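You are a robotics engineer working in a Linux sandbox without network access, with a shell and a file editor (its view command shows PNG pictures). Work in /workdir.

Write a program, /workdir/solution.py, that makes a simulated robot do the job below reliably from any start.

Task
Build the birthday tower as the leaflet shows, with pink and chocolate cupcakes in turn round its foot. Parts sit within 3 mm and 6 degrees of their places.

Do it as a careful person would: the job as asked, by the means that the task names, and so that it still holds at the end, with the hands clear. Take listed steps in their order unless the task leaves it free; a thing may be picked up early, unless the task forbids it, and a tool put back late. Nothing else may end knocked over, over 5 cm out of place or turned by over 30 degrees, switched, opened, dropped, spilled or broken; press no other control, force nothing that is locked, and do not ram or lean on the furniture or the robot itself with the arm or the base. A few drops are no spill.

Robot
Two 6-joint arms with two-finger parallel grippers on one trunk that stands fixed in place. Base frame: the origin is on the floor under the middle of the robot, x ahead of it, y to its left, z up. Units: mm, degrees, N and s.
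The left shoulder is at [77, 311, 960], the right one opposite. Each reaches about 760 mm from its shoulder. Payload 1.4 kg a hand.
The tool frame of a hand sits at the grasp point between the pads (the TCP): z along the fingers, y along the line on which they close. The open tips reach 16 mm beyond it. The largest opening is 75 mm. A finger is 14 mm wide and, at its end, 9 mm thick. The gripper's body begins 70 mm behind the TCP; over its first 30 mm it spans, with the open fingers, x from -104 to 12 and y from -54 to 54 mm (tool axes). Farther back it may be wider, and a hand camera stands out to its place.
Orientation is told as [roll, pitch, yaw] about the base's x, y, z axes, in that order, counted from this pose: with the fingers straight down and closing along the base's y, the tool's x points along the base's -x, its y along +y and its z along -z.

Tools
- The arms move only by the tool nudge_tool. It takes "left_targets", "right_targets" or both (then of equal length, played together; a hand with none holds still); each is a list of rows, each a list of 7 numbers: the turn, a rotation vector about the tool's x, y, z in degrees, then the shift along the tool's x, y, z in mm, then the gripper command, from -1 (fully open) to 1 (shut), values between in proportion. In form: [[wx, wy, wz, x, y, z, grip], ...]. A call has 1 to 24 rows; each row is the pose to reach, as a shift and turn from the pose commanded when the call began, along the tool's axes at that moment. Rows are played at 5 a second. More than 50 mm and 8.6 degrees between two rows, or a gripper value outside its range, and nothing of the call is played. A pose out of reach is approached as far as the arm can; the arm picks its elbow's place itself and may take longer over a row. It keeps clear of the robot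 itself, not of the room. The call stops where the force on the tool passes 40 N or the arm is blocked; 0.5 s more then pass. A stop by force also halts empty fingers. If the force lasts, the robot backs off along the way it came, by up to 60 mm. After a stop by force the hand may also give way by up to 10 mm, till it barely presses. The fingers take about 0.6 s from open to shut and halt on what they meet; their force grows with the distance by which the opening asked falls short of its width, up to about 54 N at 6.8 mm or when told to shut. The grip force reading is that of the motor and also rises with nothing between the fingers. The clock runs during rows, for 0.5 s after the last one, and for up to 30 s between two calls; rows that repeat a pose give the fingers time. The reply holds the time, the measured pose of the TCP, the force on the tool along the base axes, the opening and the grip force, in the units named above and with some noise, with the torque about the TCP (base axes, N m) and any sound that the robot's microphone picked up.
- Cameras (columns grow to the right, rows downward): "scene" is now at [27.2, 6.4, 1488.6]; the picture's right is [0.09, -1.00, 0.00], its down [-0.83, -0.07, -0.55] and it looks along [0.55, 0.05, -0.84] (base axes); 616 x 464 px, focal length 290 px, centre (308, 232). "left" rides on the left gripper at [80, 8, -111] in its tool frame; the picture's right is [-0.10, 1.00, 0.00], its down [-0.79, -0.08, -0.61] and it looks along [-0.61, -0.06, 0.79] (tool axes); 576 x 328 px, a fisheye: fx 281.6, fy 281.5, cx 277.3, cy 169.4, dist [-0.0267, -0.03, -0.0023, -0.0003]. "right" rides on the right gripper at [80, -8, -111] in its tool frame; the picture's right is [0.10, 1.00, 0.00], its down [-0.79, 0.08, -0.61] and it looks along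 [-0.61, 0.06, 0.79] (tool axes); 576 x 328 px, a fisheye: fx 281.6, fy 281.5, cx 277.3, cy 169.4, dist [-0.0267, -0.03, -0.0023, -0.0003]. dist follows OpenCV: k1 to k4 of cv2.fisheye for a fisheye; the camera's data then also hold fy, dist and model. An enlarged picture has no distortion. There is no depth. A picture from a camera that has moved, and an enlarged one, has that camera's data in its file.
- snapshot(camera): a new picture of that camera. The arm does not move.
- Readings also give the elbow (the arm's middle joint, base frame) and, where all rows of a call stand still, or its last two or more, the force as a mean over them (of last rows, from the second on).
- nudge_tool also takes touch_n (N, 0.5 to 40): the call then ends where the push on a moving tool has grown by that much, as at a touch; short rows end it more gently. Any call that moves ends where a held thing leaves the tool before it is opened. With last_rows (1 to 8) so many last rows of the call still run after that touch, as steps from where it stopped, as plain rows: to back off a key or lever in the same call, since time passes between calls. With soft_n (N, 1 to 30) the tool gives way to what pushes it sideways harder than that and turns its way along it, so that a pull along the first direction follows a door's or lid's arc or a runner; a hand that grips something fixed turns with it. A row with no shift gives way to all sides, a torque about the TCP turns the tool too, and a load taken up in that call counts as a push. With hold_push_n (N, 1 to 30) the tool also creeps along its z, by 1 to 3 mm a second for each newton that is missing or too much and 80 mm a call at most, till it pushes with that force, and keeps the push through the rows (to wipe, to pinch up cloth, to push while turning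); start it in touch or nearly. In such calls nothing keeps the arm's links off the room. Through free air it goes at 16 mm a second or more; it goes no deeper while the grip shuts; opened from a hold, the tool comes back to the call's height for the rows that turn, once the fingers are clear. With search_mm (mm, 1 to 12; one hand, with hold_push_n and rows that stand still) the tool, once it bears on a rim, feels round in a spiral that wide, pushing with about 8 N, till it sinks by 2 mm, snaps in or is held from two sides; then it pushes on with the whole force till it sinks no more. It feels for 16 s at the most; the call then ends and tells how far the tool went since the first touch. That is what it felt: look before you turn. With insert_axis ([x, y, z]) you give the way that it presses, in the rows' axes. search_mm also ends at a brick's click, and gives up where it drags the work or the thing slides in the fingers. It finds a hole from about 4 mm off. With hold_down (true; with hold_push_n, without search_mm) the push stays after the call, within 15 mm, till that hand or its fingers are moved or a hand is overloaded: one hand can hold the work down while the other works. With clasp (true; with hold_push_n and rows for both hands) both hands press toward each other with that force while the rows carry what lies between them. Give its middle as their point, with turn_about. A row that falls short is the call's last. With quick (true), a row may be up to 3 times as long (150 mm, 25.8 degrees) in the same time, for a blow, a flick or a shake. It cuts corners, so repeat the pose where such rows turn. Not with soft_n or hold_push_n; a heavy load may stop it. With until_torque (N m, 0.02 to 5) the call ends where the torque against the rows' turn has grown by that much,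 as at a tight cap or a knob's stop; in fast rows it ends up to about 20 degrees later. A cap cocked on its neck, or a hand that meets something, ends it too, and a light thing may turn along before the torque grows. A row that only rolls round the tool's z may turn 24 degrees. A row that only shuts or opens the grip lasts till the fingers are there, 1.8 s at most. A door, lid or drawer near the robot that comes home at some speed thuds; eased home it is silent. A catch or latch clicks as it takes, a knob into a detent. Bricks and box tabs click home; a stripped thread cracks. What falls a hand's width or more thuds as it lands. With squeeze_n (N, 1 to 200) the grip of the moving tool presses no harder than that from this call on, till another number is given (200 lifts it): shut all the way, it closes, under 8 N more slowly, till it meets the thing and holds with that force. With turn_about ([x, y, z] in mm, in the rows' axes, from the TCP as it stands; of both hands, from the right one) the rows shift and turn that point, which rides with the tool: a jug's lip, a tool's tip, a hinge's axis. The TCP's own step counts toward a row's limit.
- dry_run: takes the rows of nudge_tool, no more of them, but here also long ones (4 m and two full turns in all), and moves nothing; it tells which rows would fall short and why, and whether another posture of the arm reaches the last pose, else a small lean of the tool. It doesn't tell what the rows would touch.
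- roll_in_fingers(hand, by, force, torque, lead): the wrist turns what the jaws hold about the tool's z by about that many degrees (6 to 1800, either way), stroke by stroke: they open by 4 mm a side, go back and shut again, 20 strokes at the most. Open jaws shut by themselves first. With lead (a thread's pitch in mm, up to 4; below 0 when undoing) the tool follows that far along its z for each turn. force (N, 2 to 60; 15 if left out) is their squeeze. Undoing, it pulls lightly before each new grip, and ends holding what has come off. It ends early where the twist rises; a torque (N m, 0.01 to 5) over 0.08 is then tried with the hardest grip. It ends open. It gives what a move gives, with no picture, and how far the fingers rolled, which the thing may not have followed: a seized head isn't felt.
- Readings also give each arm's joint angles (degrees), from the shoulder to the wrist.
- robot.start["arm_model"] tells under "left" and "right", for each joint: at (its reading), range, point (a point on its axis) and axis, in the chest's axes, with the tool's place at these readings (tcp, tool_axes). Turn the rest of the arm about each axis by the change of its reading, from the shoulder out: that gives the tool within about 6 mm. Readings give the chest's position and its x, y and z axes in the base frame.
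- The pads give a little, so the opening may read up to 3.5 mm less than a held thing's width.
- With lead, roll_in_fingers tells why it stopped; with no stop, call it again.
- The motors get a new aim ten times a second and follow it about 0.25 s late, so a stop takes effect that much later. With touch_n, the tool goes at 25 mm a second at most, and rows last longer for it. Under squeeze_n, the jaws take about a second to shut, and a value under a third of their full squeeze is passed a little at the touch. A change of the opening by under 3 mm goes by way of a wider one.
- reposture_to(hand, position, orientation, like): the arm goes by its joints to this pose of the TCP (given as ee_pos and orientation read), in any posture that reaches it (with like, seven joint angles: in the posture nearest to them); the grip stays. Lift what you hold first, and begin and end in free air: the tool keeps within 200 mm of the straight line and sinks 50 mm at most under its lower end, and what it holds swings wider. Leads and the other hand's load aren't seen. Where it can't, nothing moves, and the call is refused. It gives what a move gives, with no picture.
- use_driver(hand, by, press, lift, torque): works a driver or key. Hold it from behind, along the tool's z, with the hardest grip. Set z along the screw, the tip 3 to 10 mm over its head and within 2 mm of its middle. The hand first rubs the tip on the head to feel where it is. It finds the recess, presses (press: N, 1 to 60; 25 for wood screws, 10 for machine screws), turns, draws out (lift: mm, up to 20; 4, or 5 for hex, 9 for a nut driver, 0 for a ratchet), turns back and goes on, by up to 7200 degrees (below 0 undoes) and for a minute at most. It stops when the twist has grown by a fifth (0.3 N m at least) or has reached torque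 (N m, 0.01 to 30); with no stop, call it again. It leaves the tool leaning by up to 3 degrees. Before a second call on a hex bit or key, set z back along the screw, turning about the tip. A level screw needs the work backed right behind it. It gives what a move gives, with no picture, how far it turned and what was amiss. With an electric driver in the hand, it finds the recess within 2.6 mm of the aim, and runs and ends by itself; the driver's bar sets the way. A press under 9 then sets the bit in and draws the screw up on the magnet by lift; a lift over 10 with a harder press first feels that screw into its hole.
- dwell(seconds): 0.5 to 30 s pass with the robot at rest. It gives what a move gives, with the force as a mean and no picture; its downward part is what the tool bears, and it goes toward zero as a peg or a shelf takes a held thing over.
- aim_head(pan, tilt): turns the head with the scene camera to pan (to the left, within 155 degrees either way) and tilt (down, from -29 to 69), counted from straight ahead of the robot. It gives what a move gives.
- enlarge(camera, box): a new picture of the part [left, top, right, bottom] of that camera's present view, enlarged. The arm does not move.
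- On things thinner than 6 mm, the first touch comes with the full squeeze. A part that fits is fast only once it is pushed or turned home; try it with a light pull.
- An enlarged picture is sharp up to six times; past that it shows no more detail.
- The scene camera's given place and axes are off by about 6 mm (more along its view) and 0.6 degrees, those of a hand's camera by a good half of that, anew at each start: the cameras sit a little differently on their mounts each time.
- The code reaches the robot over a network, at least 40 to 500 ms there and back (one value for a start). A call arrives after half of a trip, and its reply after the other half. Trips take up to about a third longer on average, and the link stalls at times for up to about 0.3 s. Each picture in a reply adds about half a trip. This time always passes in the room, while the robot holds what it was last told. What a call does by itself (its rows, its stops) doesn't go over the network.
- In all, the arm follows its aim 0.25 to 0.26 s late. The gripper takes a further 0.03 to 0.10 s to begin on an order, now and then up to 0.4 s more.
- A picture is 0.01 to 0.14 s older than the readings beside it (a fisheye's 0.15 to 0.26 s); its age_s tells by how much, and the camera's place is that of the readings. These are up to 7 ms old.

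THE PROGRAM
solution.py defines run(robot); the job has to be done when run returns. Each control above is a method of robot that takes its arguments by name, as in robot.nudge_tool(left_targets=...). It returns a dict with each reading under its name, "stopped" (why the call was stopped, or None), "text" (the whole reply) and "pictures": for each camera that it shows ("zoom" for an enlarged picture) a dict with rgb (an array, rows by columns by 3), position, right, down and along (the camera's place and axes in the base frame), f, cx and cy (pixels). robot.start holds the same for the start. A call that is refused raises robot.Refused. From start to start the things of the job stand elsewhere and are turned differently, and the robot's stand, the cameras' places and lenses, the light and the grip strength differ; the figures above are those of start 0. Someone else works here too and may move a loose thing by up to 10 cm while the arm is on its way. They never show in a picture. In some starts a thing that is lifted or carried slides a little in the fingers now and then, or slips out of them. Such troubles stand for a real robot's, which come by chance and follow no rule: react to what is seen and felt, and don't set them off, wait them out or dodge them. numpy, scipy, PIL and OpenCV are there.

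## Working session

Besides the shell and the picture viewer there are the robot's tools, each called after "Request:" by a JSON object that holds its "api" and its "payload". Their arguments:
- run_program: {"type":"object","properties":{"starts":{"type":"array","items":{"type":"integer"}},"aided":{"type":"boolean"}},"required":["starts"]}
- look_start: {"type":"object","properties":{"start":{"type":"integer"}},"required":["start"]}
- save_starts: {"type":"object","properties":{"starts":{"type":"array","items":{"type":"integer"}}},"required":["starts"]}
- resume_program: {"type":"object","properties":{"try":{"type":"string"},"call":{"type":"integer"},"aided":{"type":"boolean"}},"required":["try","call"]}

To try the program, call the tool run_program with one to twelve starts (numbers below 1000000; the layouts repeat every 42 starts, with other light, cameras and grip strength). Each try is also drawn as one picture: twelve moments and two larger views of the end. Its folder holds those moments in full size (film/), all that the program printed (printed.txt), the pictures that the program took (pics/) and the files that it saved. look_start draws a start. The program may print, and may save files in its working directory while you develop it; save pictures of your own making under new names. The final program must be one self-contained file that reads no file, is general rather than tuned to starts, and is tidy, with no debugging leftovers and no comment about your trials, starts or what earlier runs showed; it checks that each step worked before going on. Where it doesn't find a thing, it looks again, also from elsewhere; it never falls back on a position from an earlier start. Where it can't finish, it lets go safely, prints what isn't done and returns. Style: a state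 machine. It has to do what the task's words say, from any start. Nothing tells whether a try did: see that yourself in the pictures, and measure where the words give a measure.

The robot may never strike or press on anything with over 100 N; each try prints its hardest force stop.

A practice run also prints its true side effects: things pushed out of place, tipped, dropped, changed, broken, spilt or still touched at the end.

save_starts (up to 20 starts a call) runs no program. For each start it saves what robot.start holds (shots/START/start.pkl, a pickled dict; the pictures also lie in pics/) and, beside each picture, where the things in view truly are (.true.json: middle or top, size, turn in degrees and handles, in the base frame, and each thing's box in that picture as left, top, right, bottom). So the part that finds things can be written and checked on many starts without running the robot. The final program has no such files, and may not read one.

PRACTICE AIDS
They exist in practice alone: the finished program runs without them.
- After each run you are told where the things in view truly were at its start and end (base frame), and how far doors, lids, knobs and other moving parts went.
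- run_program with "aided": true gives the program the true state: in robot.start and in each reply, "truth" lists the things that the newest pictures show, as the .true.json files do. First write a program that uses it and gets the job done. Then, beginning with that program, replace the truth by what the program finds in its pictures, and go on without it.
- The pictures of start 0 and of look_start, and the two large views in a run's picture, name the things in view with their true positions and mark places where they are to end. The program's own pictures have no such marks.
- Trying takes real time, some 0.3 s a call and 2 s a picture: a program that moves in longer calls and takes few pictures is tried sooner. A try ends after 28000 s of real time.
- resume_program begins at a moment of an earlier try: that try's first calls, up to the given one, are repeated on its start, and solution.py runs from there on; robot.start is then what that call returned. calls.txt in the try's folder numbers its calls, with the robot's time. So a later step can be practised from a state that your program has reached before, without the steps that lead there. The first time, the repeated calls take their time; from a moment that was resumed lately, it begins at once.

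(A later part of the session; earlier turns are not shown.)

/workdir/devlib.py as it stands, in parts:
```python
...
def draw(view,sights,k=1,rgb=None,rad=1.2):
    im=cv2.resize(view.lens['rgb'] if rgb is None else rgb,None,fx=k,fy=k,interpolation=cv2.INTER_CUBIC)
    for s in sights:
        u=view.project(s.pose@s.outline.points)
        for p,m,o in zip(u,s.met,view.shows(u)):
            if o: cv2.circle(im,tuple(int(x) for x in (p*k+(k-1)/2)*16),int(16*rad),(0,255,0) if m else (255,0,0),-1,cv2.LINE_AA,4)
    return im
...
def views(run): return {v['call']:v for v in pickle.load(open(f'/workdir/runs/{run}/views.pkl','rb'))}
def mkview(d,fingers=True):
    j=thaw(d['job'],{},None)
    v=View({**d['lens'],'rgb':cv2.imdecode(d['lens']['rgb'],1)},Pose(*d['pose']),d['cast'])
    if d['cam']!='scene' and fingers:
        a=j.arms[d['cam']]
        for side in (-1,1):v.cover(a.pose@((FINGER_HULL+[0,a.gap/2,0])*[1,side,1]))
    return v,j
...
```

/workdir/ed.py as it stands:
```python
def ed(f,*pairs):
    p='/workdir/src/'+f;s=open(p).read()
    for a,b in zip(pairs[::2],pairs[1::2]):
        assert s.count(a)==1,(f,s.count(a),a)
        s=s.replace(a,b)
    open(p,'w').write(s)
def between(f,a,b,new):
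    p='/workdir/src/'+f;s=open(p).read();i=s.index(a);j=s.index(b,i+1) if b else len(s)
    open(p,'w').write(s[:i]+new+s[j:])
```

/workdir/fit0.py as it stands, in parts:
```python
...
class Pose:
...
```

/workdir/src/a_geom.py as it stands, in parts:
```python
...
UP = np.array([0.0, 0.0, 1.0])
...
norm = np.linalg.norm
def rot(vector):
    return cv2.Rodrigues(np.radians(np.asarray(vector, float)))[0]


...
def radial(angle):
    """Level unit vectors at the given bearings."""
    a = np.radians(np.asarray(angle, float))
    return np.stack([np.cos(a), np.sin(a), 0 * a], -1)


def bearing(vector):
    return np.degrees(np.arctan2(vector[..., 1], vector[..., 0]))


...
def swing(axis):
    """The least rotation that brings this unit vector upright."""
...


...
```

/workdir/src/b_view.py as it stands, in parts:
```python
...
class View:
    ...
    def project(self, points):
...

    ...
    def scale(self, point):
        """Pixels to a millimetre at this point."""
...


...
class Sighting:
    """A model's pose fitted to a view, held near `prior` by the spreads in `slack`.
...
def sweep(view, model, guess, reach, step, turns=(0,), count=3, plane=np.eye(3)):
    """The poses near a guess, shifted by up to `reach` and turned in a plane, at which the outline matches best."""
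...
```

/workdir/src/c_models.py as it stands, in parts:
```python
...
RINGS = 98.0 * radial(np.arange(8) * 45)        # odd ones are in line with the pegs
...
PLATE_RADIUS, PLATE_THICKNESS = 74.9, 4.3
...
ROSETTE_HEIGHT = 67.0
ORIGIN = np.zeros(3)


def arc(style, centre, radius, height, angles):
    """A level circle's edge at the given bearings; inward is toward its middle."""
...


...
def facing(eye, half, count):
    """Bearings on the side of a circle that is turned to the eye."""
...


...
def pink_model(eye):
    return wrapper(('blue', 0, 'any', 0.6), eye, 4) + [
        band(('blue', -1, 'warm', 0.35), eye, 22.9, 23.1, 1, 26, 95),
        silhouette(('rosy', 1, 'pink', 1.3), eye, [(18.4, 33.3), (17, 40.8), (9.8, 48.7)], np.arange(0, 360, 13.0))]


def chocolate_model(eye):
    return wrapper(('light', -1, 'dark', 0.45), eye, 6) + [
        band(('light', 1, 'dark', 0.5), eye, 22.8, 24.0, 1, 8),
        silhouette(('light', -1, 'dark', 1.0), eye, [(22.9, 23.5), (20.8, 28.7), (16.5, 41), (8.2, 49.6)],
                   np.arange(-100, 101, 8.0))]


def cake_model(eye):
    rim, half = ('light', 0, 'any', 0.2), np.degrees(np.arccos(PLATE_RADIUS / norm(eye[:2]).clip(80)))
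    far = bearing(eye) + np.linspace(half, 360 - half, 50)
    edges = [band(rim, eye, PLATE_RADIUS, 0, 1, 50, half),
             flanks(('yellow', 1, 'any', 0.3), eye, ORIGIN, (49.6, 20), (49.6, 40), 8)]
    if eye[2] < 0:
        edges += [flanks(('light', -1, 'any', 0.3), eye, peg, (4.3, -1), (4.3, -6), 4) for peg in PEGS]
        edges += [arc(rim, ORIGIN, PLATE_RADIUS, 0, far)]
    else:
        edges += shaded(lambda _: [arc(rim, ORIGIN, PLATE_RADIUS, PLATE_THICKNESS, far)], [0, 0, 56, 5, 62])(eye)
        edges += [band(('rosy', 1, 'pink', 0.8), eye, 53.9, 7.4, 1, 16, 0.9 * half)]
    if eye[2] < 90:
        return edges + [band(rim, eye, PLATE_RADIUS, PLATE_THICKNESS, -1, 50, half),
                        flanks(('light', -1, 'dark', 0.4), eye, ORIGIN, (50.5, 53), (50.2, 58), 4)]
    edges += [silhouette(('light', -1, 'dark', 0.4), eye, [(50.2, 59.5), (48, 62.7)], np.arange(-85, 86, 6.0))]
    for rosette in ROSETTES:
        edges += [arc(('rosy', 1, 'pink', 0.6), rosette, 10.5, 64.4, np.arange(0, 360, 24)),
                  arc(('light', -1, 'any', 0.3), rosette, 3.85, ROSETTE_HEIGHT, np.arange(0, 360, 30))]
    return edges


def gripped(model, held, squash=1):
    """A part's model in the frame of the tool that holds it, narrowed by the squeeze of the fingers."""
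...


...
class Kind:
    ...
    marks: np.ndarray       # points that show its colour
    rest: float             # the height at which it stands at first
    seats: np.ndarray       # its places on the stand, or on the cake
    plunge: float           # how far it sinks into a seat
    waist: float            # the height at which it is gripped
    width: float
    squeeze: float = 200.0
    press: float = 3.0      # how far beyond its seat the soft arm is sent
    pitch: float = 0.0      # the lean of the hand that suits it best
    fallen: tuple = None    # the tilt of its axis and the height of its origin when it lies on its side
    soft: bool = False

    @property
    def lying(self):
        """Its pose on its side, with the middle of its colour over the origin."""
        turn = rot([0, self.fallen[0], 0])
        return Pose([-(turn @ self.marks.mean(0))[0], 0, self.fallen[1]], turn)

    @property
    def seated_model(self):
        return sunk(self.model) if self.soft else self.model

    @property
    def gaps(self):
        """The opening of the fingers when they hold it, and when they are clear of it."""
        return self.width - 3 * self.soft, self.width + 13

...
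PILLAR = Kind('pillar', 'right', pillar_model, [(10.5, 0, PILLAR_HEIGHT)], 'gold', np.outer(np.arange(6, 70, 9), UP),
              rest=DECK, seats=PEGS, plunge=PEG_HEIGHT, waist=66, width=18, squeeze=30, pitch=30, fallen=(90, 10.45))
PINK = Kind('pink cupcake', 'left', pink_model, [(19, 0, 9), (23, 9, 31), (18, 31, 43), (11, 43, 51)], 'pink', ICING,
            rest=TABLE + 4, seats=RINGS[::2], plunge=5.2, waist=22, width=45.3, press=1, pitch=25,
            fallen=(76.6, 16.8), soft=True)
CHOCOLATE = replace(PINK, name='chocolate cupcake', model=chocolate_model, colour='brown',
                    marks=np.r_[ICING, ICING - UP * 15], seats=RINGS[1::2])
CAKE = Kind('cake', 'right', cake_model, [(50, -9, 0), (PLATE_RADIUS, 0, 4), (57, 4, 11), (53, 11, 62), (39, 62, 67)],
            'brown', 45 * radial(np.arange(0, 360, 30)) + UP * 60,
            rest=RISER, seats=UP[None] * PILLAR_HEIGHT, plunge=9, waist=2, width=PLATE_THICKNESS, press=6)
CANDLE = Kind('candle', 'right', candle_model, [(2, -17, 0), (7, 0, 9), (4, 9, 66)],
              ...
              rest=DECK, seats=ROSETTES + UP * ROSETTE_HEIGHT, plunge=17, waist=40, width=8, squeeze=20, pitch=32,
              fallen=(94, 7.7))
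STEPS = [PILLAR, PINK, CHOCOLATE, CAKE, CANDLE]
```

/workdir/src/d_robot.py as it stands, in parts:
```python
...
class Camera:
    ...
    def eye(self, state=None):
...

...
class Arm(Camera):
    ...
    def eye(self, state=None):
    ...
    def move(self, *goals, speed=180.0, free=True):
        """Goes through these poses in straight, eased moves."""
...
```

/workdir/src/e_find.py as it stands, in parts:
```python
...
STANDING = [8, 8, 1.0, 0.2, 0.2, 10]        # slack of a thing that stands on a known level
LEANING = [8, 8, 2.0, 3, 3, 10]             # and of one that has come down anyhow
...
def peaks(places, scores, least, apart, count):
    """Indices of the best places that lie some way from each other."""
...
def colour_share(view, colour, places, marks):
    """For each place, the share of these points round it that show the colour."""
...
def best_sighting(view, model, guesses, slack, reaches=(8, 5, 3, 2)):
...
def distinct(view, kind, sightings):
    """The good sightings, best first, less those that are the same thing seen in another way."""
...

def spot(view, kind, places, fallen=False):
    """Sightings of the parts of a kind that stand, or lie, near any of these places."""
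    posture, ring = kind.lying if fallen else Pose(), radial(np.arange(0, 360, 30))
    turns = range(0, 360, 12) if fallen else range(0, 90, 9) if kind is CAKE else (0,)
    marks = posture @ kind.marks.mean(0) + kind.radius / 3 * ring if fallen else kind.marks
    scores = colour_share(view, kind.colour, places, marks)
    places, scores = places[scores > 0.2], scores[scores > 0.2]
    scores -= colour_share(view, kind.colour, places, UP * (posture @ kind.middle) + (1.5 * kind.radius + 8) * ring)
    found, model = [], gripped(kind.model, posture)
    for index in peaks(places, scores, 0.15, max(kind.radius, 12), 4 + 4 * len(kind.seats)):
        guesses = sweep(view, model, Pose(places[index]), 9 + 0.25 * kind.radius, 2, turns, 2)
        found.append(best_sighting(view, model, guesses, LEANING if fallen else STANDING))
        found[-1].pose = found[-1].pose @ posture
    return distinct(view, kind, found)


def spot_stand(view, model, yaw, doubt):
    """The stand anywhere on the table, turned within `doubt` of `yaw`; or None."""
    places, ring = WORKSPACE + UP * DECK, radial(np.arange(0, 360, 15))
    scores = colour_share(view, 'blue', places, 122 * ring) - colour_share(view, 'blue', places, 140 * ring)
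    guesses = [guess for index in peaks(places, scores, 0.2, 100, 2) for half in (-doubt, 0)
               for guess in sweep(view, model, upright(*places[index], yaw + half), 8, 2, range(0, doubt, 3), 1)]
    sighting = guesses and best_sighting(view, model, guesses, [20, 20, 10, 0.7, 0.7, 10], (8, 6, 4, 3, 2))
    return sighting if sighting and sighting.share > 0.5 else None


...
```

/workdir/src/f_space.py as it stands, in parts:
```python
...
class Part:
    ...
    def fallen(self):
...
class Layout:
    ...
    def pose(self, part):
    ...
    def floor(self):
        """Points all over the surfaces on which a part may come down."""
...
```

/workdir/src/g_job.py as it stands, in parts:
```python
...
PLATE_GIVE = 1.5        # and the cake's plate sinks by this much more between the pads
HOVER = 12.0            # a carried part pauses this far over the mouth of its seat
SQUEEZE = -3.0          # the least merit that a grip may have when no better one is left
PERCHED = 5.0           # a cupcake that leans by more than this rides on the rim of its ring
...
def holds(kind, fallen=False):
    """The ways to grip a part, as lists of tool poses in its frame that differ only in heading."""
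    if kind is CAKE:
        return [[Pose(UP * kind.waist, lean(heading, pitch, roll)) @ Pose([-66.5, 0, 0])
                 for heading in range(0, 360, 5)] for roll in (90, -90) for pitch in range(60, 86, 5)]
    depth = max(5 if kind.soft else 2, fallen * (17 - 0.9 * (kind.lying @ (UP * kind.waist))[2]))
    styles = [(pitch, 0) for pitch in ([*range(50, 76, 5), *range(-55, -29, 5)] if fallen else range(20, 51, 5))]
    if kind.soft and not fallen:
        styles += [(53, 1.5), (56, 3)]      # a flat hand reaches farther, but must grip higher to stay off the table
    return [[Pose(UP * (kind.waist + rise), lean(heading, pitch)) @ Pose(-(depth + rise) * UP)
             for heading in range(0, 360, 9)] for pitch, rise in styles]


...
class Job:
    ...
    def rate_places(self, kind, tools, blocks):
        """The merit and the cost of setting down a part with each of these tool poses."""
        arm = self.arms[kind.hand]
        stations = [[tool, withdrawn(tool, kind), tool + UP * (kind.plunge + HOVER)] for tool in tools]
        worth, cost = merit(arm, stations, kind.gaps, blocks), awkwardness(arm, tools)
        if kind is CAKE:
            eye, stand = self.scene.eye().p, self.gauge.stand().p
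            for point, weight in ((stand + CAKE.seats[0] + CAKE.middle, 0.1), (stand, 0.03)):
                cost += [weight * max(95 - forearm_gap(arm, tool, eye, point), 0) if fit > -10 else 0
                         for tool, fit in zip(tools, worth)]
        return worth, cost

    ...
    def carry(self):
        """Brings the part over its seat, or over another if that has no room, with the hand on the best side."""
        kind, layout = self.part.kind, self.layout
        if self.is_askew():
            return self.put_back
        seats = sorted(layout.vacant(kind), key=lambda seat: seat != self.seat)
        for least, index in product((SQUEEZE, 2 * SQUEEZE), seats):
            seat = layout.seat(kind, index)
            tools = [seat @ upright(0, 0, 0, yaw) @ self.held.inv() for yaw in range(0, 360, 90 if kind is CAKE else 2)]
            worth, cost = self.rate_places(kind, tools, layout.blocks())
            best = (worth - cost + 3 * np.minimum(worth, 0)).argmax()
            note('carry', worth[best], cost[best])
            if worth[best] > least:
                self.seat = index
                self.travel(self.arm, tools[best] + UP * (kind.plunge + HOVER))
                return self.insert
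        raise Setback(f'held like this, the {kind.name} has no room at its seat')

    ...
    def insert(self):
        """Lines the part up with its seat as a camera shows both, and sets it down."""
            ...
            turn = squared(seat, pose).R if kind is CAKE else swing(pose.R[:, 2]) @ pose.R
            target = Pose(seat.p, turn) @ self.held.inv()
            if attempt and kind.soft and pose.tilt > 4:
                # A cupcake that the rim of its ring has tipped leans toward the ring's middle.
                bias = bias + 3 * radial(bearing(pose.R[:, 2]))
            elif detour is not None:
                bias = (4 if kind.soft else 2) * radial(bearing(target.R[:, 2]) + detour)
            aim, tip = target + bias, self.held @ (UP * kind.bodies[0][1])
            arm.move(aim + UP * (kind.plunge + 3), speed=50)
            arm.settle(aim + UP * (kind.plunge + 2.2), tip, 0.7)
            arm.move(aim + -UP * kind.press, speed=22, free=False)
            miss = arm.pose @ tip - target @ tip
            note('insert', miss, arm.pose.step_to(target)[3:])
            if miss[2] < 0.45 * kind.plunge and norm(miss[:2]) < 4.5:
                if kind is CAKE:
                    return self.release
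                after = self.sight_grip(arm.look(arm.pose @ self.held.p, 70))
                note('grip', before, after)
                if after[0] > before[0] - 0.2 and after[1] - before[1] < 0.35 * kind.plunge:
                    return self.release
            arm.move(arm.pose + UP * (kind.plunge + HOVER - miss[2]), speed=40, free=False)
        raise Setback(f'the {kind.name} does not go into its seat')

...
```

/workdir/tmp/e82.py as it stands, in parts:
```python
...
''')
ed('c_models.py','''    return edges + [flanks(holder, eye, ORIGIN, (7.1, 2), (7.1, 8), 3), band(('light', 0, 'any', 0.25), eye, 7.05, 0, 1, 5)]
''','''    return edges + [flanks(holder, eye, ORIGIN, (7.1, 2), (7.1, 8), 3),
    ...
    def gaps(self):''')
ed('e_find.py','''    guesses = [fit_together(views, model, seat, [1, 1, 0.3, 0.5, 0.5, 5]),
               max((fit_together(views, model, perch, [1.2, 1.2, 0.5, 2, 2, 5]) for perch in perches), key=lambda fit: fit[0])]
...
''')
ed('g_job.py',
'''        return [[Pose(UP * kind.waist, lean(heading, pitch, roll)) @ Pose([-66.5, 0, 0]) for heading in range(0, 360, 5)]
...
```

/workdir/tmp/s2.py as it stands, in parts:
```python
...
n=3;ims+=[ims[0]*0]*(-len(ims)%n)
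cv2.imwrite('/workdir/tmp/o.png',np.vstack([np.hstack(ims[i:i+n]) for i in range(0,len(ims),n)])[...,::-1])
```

```bash
cd /workdir; for d in runs/043_start4[2568] runs/044_start4[2568]; do echo == $d; grep -E "DROP|fallen \(|plan (pink|choc).* (-[0-9]+|[567][05])\.0$| part " $d/notes.txt | awk '/DROP/{f=6} f>0{print;f--}' | cut -c1-150 | grep -A5 -E "DROP (pink|choc)" | head -24; done
```

```text
== runs/043_start42
== runs/043_start45
167 293 DROP pink cupcake [358.17 101.5  847.39]
181 308 fallen (0.81, [559.0, 228.0, 740.0], 0) (0.77, [644.0, 248.0, 740.0], 0) (0.76, [488.0, 143.0, 740.0], 0) (0.53, [626.0, 232.0, 757.0], 78)
191 340 fallen (0.8, [641.0, 254.0, 740.0], 0)
196 352 part 0.71 [-1.55  0.32  2.24 -0.02 -0.04  0.05]
215 385 part 0.84 [-1.41 -0.66  2.29  1.17 -0.08  2.69]
221 397 DROP pink cupcake [471.08  21.89 862.44]
235 412 fallen (0.89, [474.0, 22.0, 762.0], 0) (0.8, [643.0, 248.0, 740.0], 0) (0.57, [621.0, 238.0, 757.0], 77)
245 446 fallen (0.84, [640.0, 252.0, 740.0], 0)
251 460 part 0.93 [-1.27 -1.71 -0.53  0.07  1.1   0.33]
302 533 fallen (0.81, [643.0, 248.0, 740.0], 0) (0.53, [622.0, 237.0, 756.0], 76)
312 566 fallen (0.89, [641.0, 253.0, 740.0], 0) (0.63, [629.0, 243.0, 756.0], 76)
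== runs/043_start46
152 298 DROP pink cupcake [406.41 386.29 857.77]
166 313 fallen (0.9, [659.0, 400.0, 740.0], 0) (0.89, [409.0, 388.0, 740.0], 0) (0.86, [479.0, 320.0, 740.0], 0) (0.71, [565.0, 388.0, 740.0], 0) (0.5
169 332 part 0.74 [ 2.08  1.68  1.19  0.03  0.01 -0.04]
186 365 part 0.67 [ 1.07  2.56  2.78  0.02 -0.05  0.03]
190 376 DROP pink cupcake [516.2  219.06 842.62]
204 393 fallen (0.9, [517.0, 217.0, 740.0], 0) (0.84, [479.0, 319.0, 740.0], 0) (0.84, [409.0, 387.0, 740.0], 0) (0.61, [526.0, 254.0, 756.0], 76) (0.
207 424 part 0.89 [ 2.06  1.53 -2.25 -0.01 -0.06 -3.96]
257 519 part 0.79 [-0.07  1.87 -0.12 -0.02 -0.   -0.03]
287 572 part 0.83 [-0.98  2.92 -1.53 -0.01 -0.05 -1.03]
324 654 part 0.98 [-0.62  0.2  -0.13  0.08  0.04  2.21]
329 667 DROP chocolate cupcake [348.29  50.4  863.46]
343 684 fallen (1.0, [489.0, 398.0, 740.0], 0) (0.98, [631.0, 301.0, 740.0], 0) (0.95, [555.0, 310.0, 740.0], 0) (0.52, [618.0, -214.0, 740.0], 0) (0.
343 684 plan chocolate cupcake [ 663.12 -274.89  757.3 ] 3 -152.2 55.0
349 684 fallen (1.0, [489.0, 398.0, 740.0], 0) (0.98, [631.0, 301.0, 740.0], 0) (0.97, [555.0, 310.0, 740.0], 0) (0.53, [618.0, -214.0, 740.0], 0) (0.
355 684 fallen (0.98, [631.0, 301.0, 740.0], 0) (0.98, [489.0, 398.0, 740.0], 0) (0.95, [555.0, 310.0, 740.0], 0) (0.59, [618.0, -214.0, 740.0], 0) (0
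358 745 part 1.0 [-0.8   1.03  0.95  0.06  0.02 -2.94]
393 817 DROP chocolate cupcake [434.46 156.06 863.02]
407 833 fallen (0.98, [432.0, 155.0, 740.0], 0) (0.97, [631.0, 301.0, 740.0], 0) (0.53, [619.0, -213.0, 740.0], 0) (0.9, [646.0, 309.0, 759.0], 80) (0
413 833 fallen (0.98, [432.0, 155.0, 740.0], 0) (0.95, [631.0, 301.0, 740.0], 0) (0.55, [619.0, -213.0, 740.0], 0) (0.9, [646.0, 309.0, 759.0], 80) (0
413 833 plan chocolate cupcake [ 663.99 -275.12  756.45] 2 -142.83 55.0
419 833 fallen (0.98, [432.0, 155.0, 740.0], 0) (0.95, [631.0, 301.0, 740.0], 0) (0.9, [646.0, 310.0, 759.0], 80) (0.72, [448.0, 161.0, 757.0], 77) (0
422 885 part 0.9 [ 0.76  0.5  -2.72 -0.03 -0.03  6.  ]
== runs/043_start48
308 582 DROP chocolate cupcake [303.48  23.4  857.55]
322 599 fallen (0.98, [543.0, 265.0, 740.0], 0) (0.98, [639.0, 268.0, 740.0], 0) (0.93, [560.0, 274.0, 756.0], 76) (0.88, [655.0, 275.0, 760.0], 81) (
328 599 fallen (0.98, [543.0, 265.0, 740.0], 0) (0.98, [639.0, 268.0, 740.0], 0) (0.91, [560.0, 274.0, 756.0], 76) (0.88, [655.0, 275.0, 760.0], 81) (
334 599 fallen (0.98, [543.0, 265.0, 740.0], 0) (0.98, [639.0, 268.0, 740.0], 0) (0.93, [560.0, 274.0, 756.0], 75) (0.91, [655.0, 275.0, 760.0], 81) (
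334 599 plan chocolate cupcake [ 538.12 -683.83  756.74] 2 -330.08 50.0
340 599 fallen (0.98, [543.0, 265.0, 740.0], 0) (0.98, [639.0, 268.0, 740.0], 0) (0.91, [560.0, 274.0, 756.0], 76) (0.9, [655.0, 275.0, 760.0], 81) (0
== runs/044_start42
== runs/044_start45
150 254 DROP pink cupcake [376.18 204.35 856.81]
164 268 fallen (0.84, 0.84, [640.0, 247.0, 744.0], 0) (0.79, 0.79, [555.0, 227.0, 745.0], 0) (0.7, 0.7, [485.0, 143.0, 744.0], 0) (0.56, 0.56, [621.0,
183 318 part 0.67 [-1.59  0.01  2.47 -0.02 -0.02 -0.04]
207 356 part 0.84 [ 1.6  -0.19 -1.08  0.    0.01 -0.06]
223 374 fallen (0.76, 0.76, [639.0, 246.0, 744.0], 0) (0.54, 0.54, [555.0, 229.0, 745.0], 0) (0.54, 0.54, [624.0, 233.0, 757.0], 77)
227 390 fallen (0.52, 0.21, [765.0, -207.0, 756.0], 75)
356 632 DROP pink cupcake [502.42 145.34 865.94]
370 647 fallen (0.81, 0.81, [502.0, 145.0, 744.0], 0)
389 698 part 0.67 [-0.39 -0.59  0.18 -0.01 -0.05 -4.07]
== runs/044_start46
167 325 DROP pink cupcake [443.58 202.04 845.1 ]
181 341 fallen (0.9, 0.9, [445.0, 200.0, 740.0], 0) (0.86, 0.86, [654.0, 397.0, 745.0], 0) (0.86, 0.86, [562.0, 385.0, 745.0], 0) (0.56, 0.56, [538.0,
184 362 part 0.8 [ 0.6   2.11 -1.94  0.04 -0.02 -4.71]
226 443 part 0.76 [ 1.64  2.36 -0.52  0.02 -0.01 -0.04]
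256 498 part 0.77 [-0.45  1.63  2.13 -0.01 -0.08  0.03]
306 594 part 1.0 [-0.24  0.55  0.12  0.1   0.02  3.71]
== runs/044_start48
```

```bash
cd /workdir; cat > tmp/e83.py <<'EOF'
import sys;sys.path.insert(0,'/workdir')
from ed import *
ed('c_models.py','''def cake_model(eye):''','''def toppled_model(wrapper_style, icing_style, icing):
    """A cupcake as it shows from any side: the outline round all its circles, and its foot where that is seen."""
    circles = np.concatenate([radius * radial(np.arange(0, 360, 10)) + UP * height
                              for radius, height in [(17.3, 0), (22.9, 23.3), *icing]])

    def model(eye):
        seen = (circles - eye) @ swing((UP * 25 - eye) / norm(UP * 25 - eye)).T
        flat = seen[:, :2] / seen[:, 2:]
        corners = cv2.convexHull(flat.astype(np.float32), returnPoints=False).ravel()
        corners = np.r_[corners, corners[0]]
        way = np.r_[0, norm(np.diff(flat[corners], axis=0), axis=1).cumsum()]
        points = np.stack([np.interp(np.linspace(0, way[-1], 60, False), way, axis) for axis in circles[corners].T], 1)
        along = np.roll(points, -1, 0) - np.roll(points, 1, 0)
        edge = points, along / norm(along, axis=1)[:, None], (UP * 25 - points) / 25
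        edges = [(style, *(array[chosen] for array in edge))
                 for style, chosen in ((wrapper_style, points[:, 2] < 24), (icing_style, points[:, 2] > 32))]
        if eye[2] < -0.2 * norm(eye):
            edges.append(arc(('light', 0, 'any', 0.5), ORIGIN, 17.3, 0, facing(eye, 60, 10)))
        return edges
    return model


def cake_model(eye):''',
'''    fallen: tuple = None    # the tilt of its axis and the height of its origin when it lies on its side
''','''    fallen: tuple = ()      # for each way to lie on its side, the tilt of its axis and the height of its origin
    toppled: object = None  # its model when it lies, if the other won't do
''',
'''        """Its pose on its side, with the middle of its colour over the origin."""
        turn = rot([0, self.fallen[0], 0])
        return Pose([-(turn @ self.marks.mean(0))[0], 0, self.fallen[1]], turn)
''','''        """Its poses on its side, with the middle of its colour over the origin."""
        return [Pose([-(turn @ self.marks.mean(0))[0], 0, height], turn)
                for tilt, height in self.fallen for turn in [rot([0, tilt, 0])]]
''',
'fallen=(90, 10.45))','\n              fallen=[(90, 10.45)])','fallen=(94, 7.7))','fallen=[(94, 7.7)])',
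'''            fallen=(76.6, 16.8), soft=True)''','''            fallen=[(76.6, 16.8), (110, 29.6), (132, 39.7)], soft=True,
            toppled=toppled_model(('blue', 0, 'any', 0.6), ('rosy', 1, 'pink', 1.3), PINK_ICING))''',
'''seats=RINGS[1::2])''','''seats=RINGS[1::2],
                    toppled=toppled_model(('light', -1, 'dark', 0.45), ('light', -1, 'dark', 1.0), CHOCOLATE_ICING))''',
'pitch=30, \n','pitch=30,\n',
'[(18.4, 33.3), (17, 40.8), (9.8, 48.7)], np.arange','PINK_ICING, np.arange',
'''[(22.9, 23.5), (20.8, 28.7), (16.5, 41), (8.2, 49.6)],
                   np.arange(-100''','''[(22.9, 23.5), *CHOCOLATE_ICING], np.arange(-100''',
'''ORIGIN = np.zeros(3)
''','''PINK_ICING = [(18.4, 33.3), (17, 40.8), (9.8, 48.7)]        # (radius, height) of the swirls
CHOCOLATE_ICING = [(20.8, 28.7), (16.5, 41), (8.2, 49.6)]
ORIGIN = np.zeros(3)
''',
'''    pitch: float = 0.0 ''','''    hover: float = 12.0     # how far over the mouth of its seat it pauses
    pitch: float = 0.0 ''',
'width=PLATE_THICKNESS, press=6)','width=PLATE_THICKNESS, press=6,\n            hover=22)',
'''    @property
    def lift(self):''','''    @property
    def overhead(self):
        """From its seat to where it pauses."""
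        return UP * (self.plunge + self.hover)

    @property
    def lift(self):''')
between('e_find.py','def spot(view','def spot_stand(','''def spot(view, kind, places, fallen=False):
    """Sightings of the parts of a kind that stand, or lie, near any of these places."""
    postures, ring = kind.lying if fallen else [Pose()], radial(np.arange(0, 360, 30))
    turns = range(0, 360, 12) if fallen else range(0, 90, 9) if kind is CAKE else (0,)
    marks = postures[0] @ kind.marks.mean(0) + kind.radius / 3 * ring if fallen else kind.marks
    surround = UP * (postures[0] @ kind.middle) + (1.5 * kind.radius + 8) * ring
    scores = colour_share(view, kind.colour, places, marks)
    places, scores = places[scores > 0.2], scores[scores > 0.2]
    scores -= colour_share(view, kind.colour, places, surround)
    found, likely = [], peaks(places, scores, 0.15, max(kind.radius, 12), 4 + 4 * len(kind.seats))
    for index, posture in product(likely, postures):
        model = gripped(fallen and kind.toppled or kind.model, posture)
        guesses = sweep(view, model, Pose(places[index]), 9 + 0.25 * kind.radius, 2, turns, 2)
        found.append(best_sighting(view, model, guesses, LEANING if fallen else STANDING))
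        found[-1].pose = found[-1].pose @ posture
    return distinct(view, kind, found)


''')
ed('g_job.py','HOVER = 12.0            # a carried part pauses this far over the mouth of its seat\n','',
'(kind.lying @ (UP * kind.waist))','(kind.lying[0] @ (UP * kind.waist))',
'tool + UP * (kind.plunge + HOVER)]','tool + kind.overhead]',
'tools[best] + UP * (kind.plunge + HOVER))','tools[best] + kind.overhead)',
'arm.pose + UP * (kind.plunge + HOVER - miss[2])','arm.pose + (kind.overhead - UP * miss[2])',
'''            arm.move(aim + UP * (kind.plunge + 3), speed=50)
''','''            arm.move(*(aim + UP * (kind.plunge + height) for height in ((14, 3) if kind is CAKE else (3,))), speed=50)
''')
EOF
python3 tmp/e83.py; cat > tmp/s4.py <<'EOF'
import sys;sys.path.insert(0,'/workdir')
from devlib import *
run=sys.argv[1];V=views(run);ims=[]
for c in map(int,sys.argv[2:]):
    v,j=mkview(V[c]);L=j.layout
    p=mkview(V[min(k for k in V if k>c)])[1].part if V[c]['cam']=='scene' else j.part
    mid=p.pose@p.kind.middle;F=L.floor();F=F[norm((F-mid)[:,:2],axis=1)<45];t=time.time()
    S=spot(v,p.kind,F,True);t=time.time()-t
    print(c,'%.1fs'%t,[(round(s.share,2),(s.pose@p.kind.middle).round().tolist(),round(s.pose.tilt),round(bearing(s.pose.R[:,2]))) for s in S])
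    if not S:continue
    s=Sighting(v,p.kind.toppled,S[0].pose,[1e-3]*6,(3,));pose=s.pose;k=400/ (90*v.scale(pose.p))
    im=draw(v,[s],k,(255*(v.lens['rgb']/255.)**0.6).astype('u1'),2);u=(v.project(pose@p.kind.middle)*k).astype(int)
    im=np.pad(im,((200,200),(200,200),(0,0)))[u[1]:u[1]+400,u[0]:u[0]+400]
    im=im[::-1,::-1].copy() if V[c]['cam']!='scene' else im.copy()
    cv2.putText(im,str(c),(5,20),0,0.7,(255,255,0),2);ims.append(im)
n=4;ims+=[ims[0]*0]*(-len(ims)%n)
cv2.imwrite('/workdir/tmp/o.png',np.vstack([np.hstack(ims[i:i+n]) for i in range(0,len(ims),n)])[...,::-1])
EOF
export OMP_NUM_THREADS=1; python3 tmp/s4.py 069_start111 490 494 497 507 525 560 563 566 572 585 600 613
```

```text
490 5.5s [(np.float64(0.91), [416.0, -20.0, 785.0], 76, -33)]
494 3.8s [(np.float64(0.81), [414.0, -20.0, 789.0], 75, -33)]
497 4.2s [(np.float64(0.82), [414.0, -21.0, 790.0], 73, -38)]
507 3.3s [(np.float64(0.72), [410.0, -16.0, 783.0], 76, 132)]
525 4.1s [(np.float64(0.72), [415.0, -21.0, 788.0], 77, -35)]
560 4.3s [(np.float64(1.0), [454.0, 301.0, 767.0], 75, -102)]
563 6.8s [(np.float64(0.72), [453.0, 301.0, 766.0], 131, -77)]
566 5.4s [(np.float64(0.81), [453.0, 299.0, 766.0], 136, -60)]
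572 4.2s [(np.float64(0.83), [453.0, 301.0, 766.0], 138, -56)]
585 4.9s [(np.float64(0.83), [455.0, 302.0, 766.0], 133, -77)]
600 7.0s [(np.float64(0.89), [454.0, 301.0, 766.0], 138, -55)]
613 5.7s [(np.float64(0.85), [454.0, 302.0, 766.0], 133, -80)]
```

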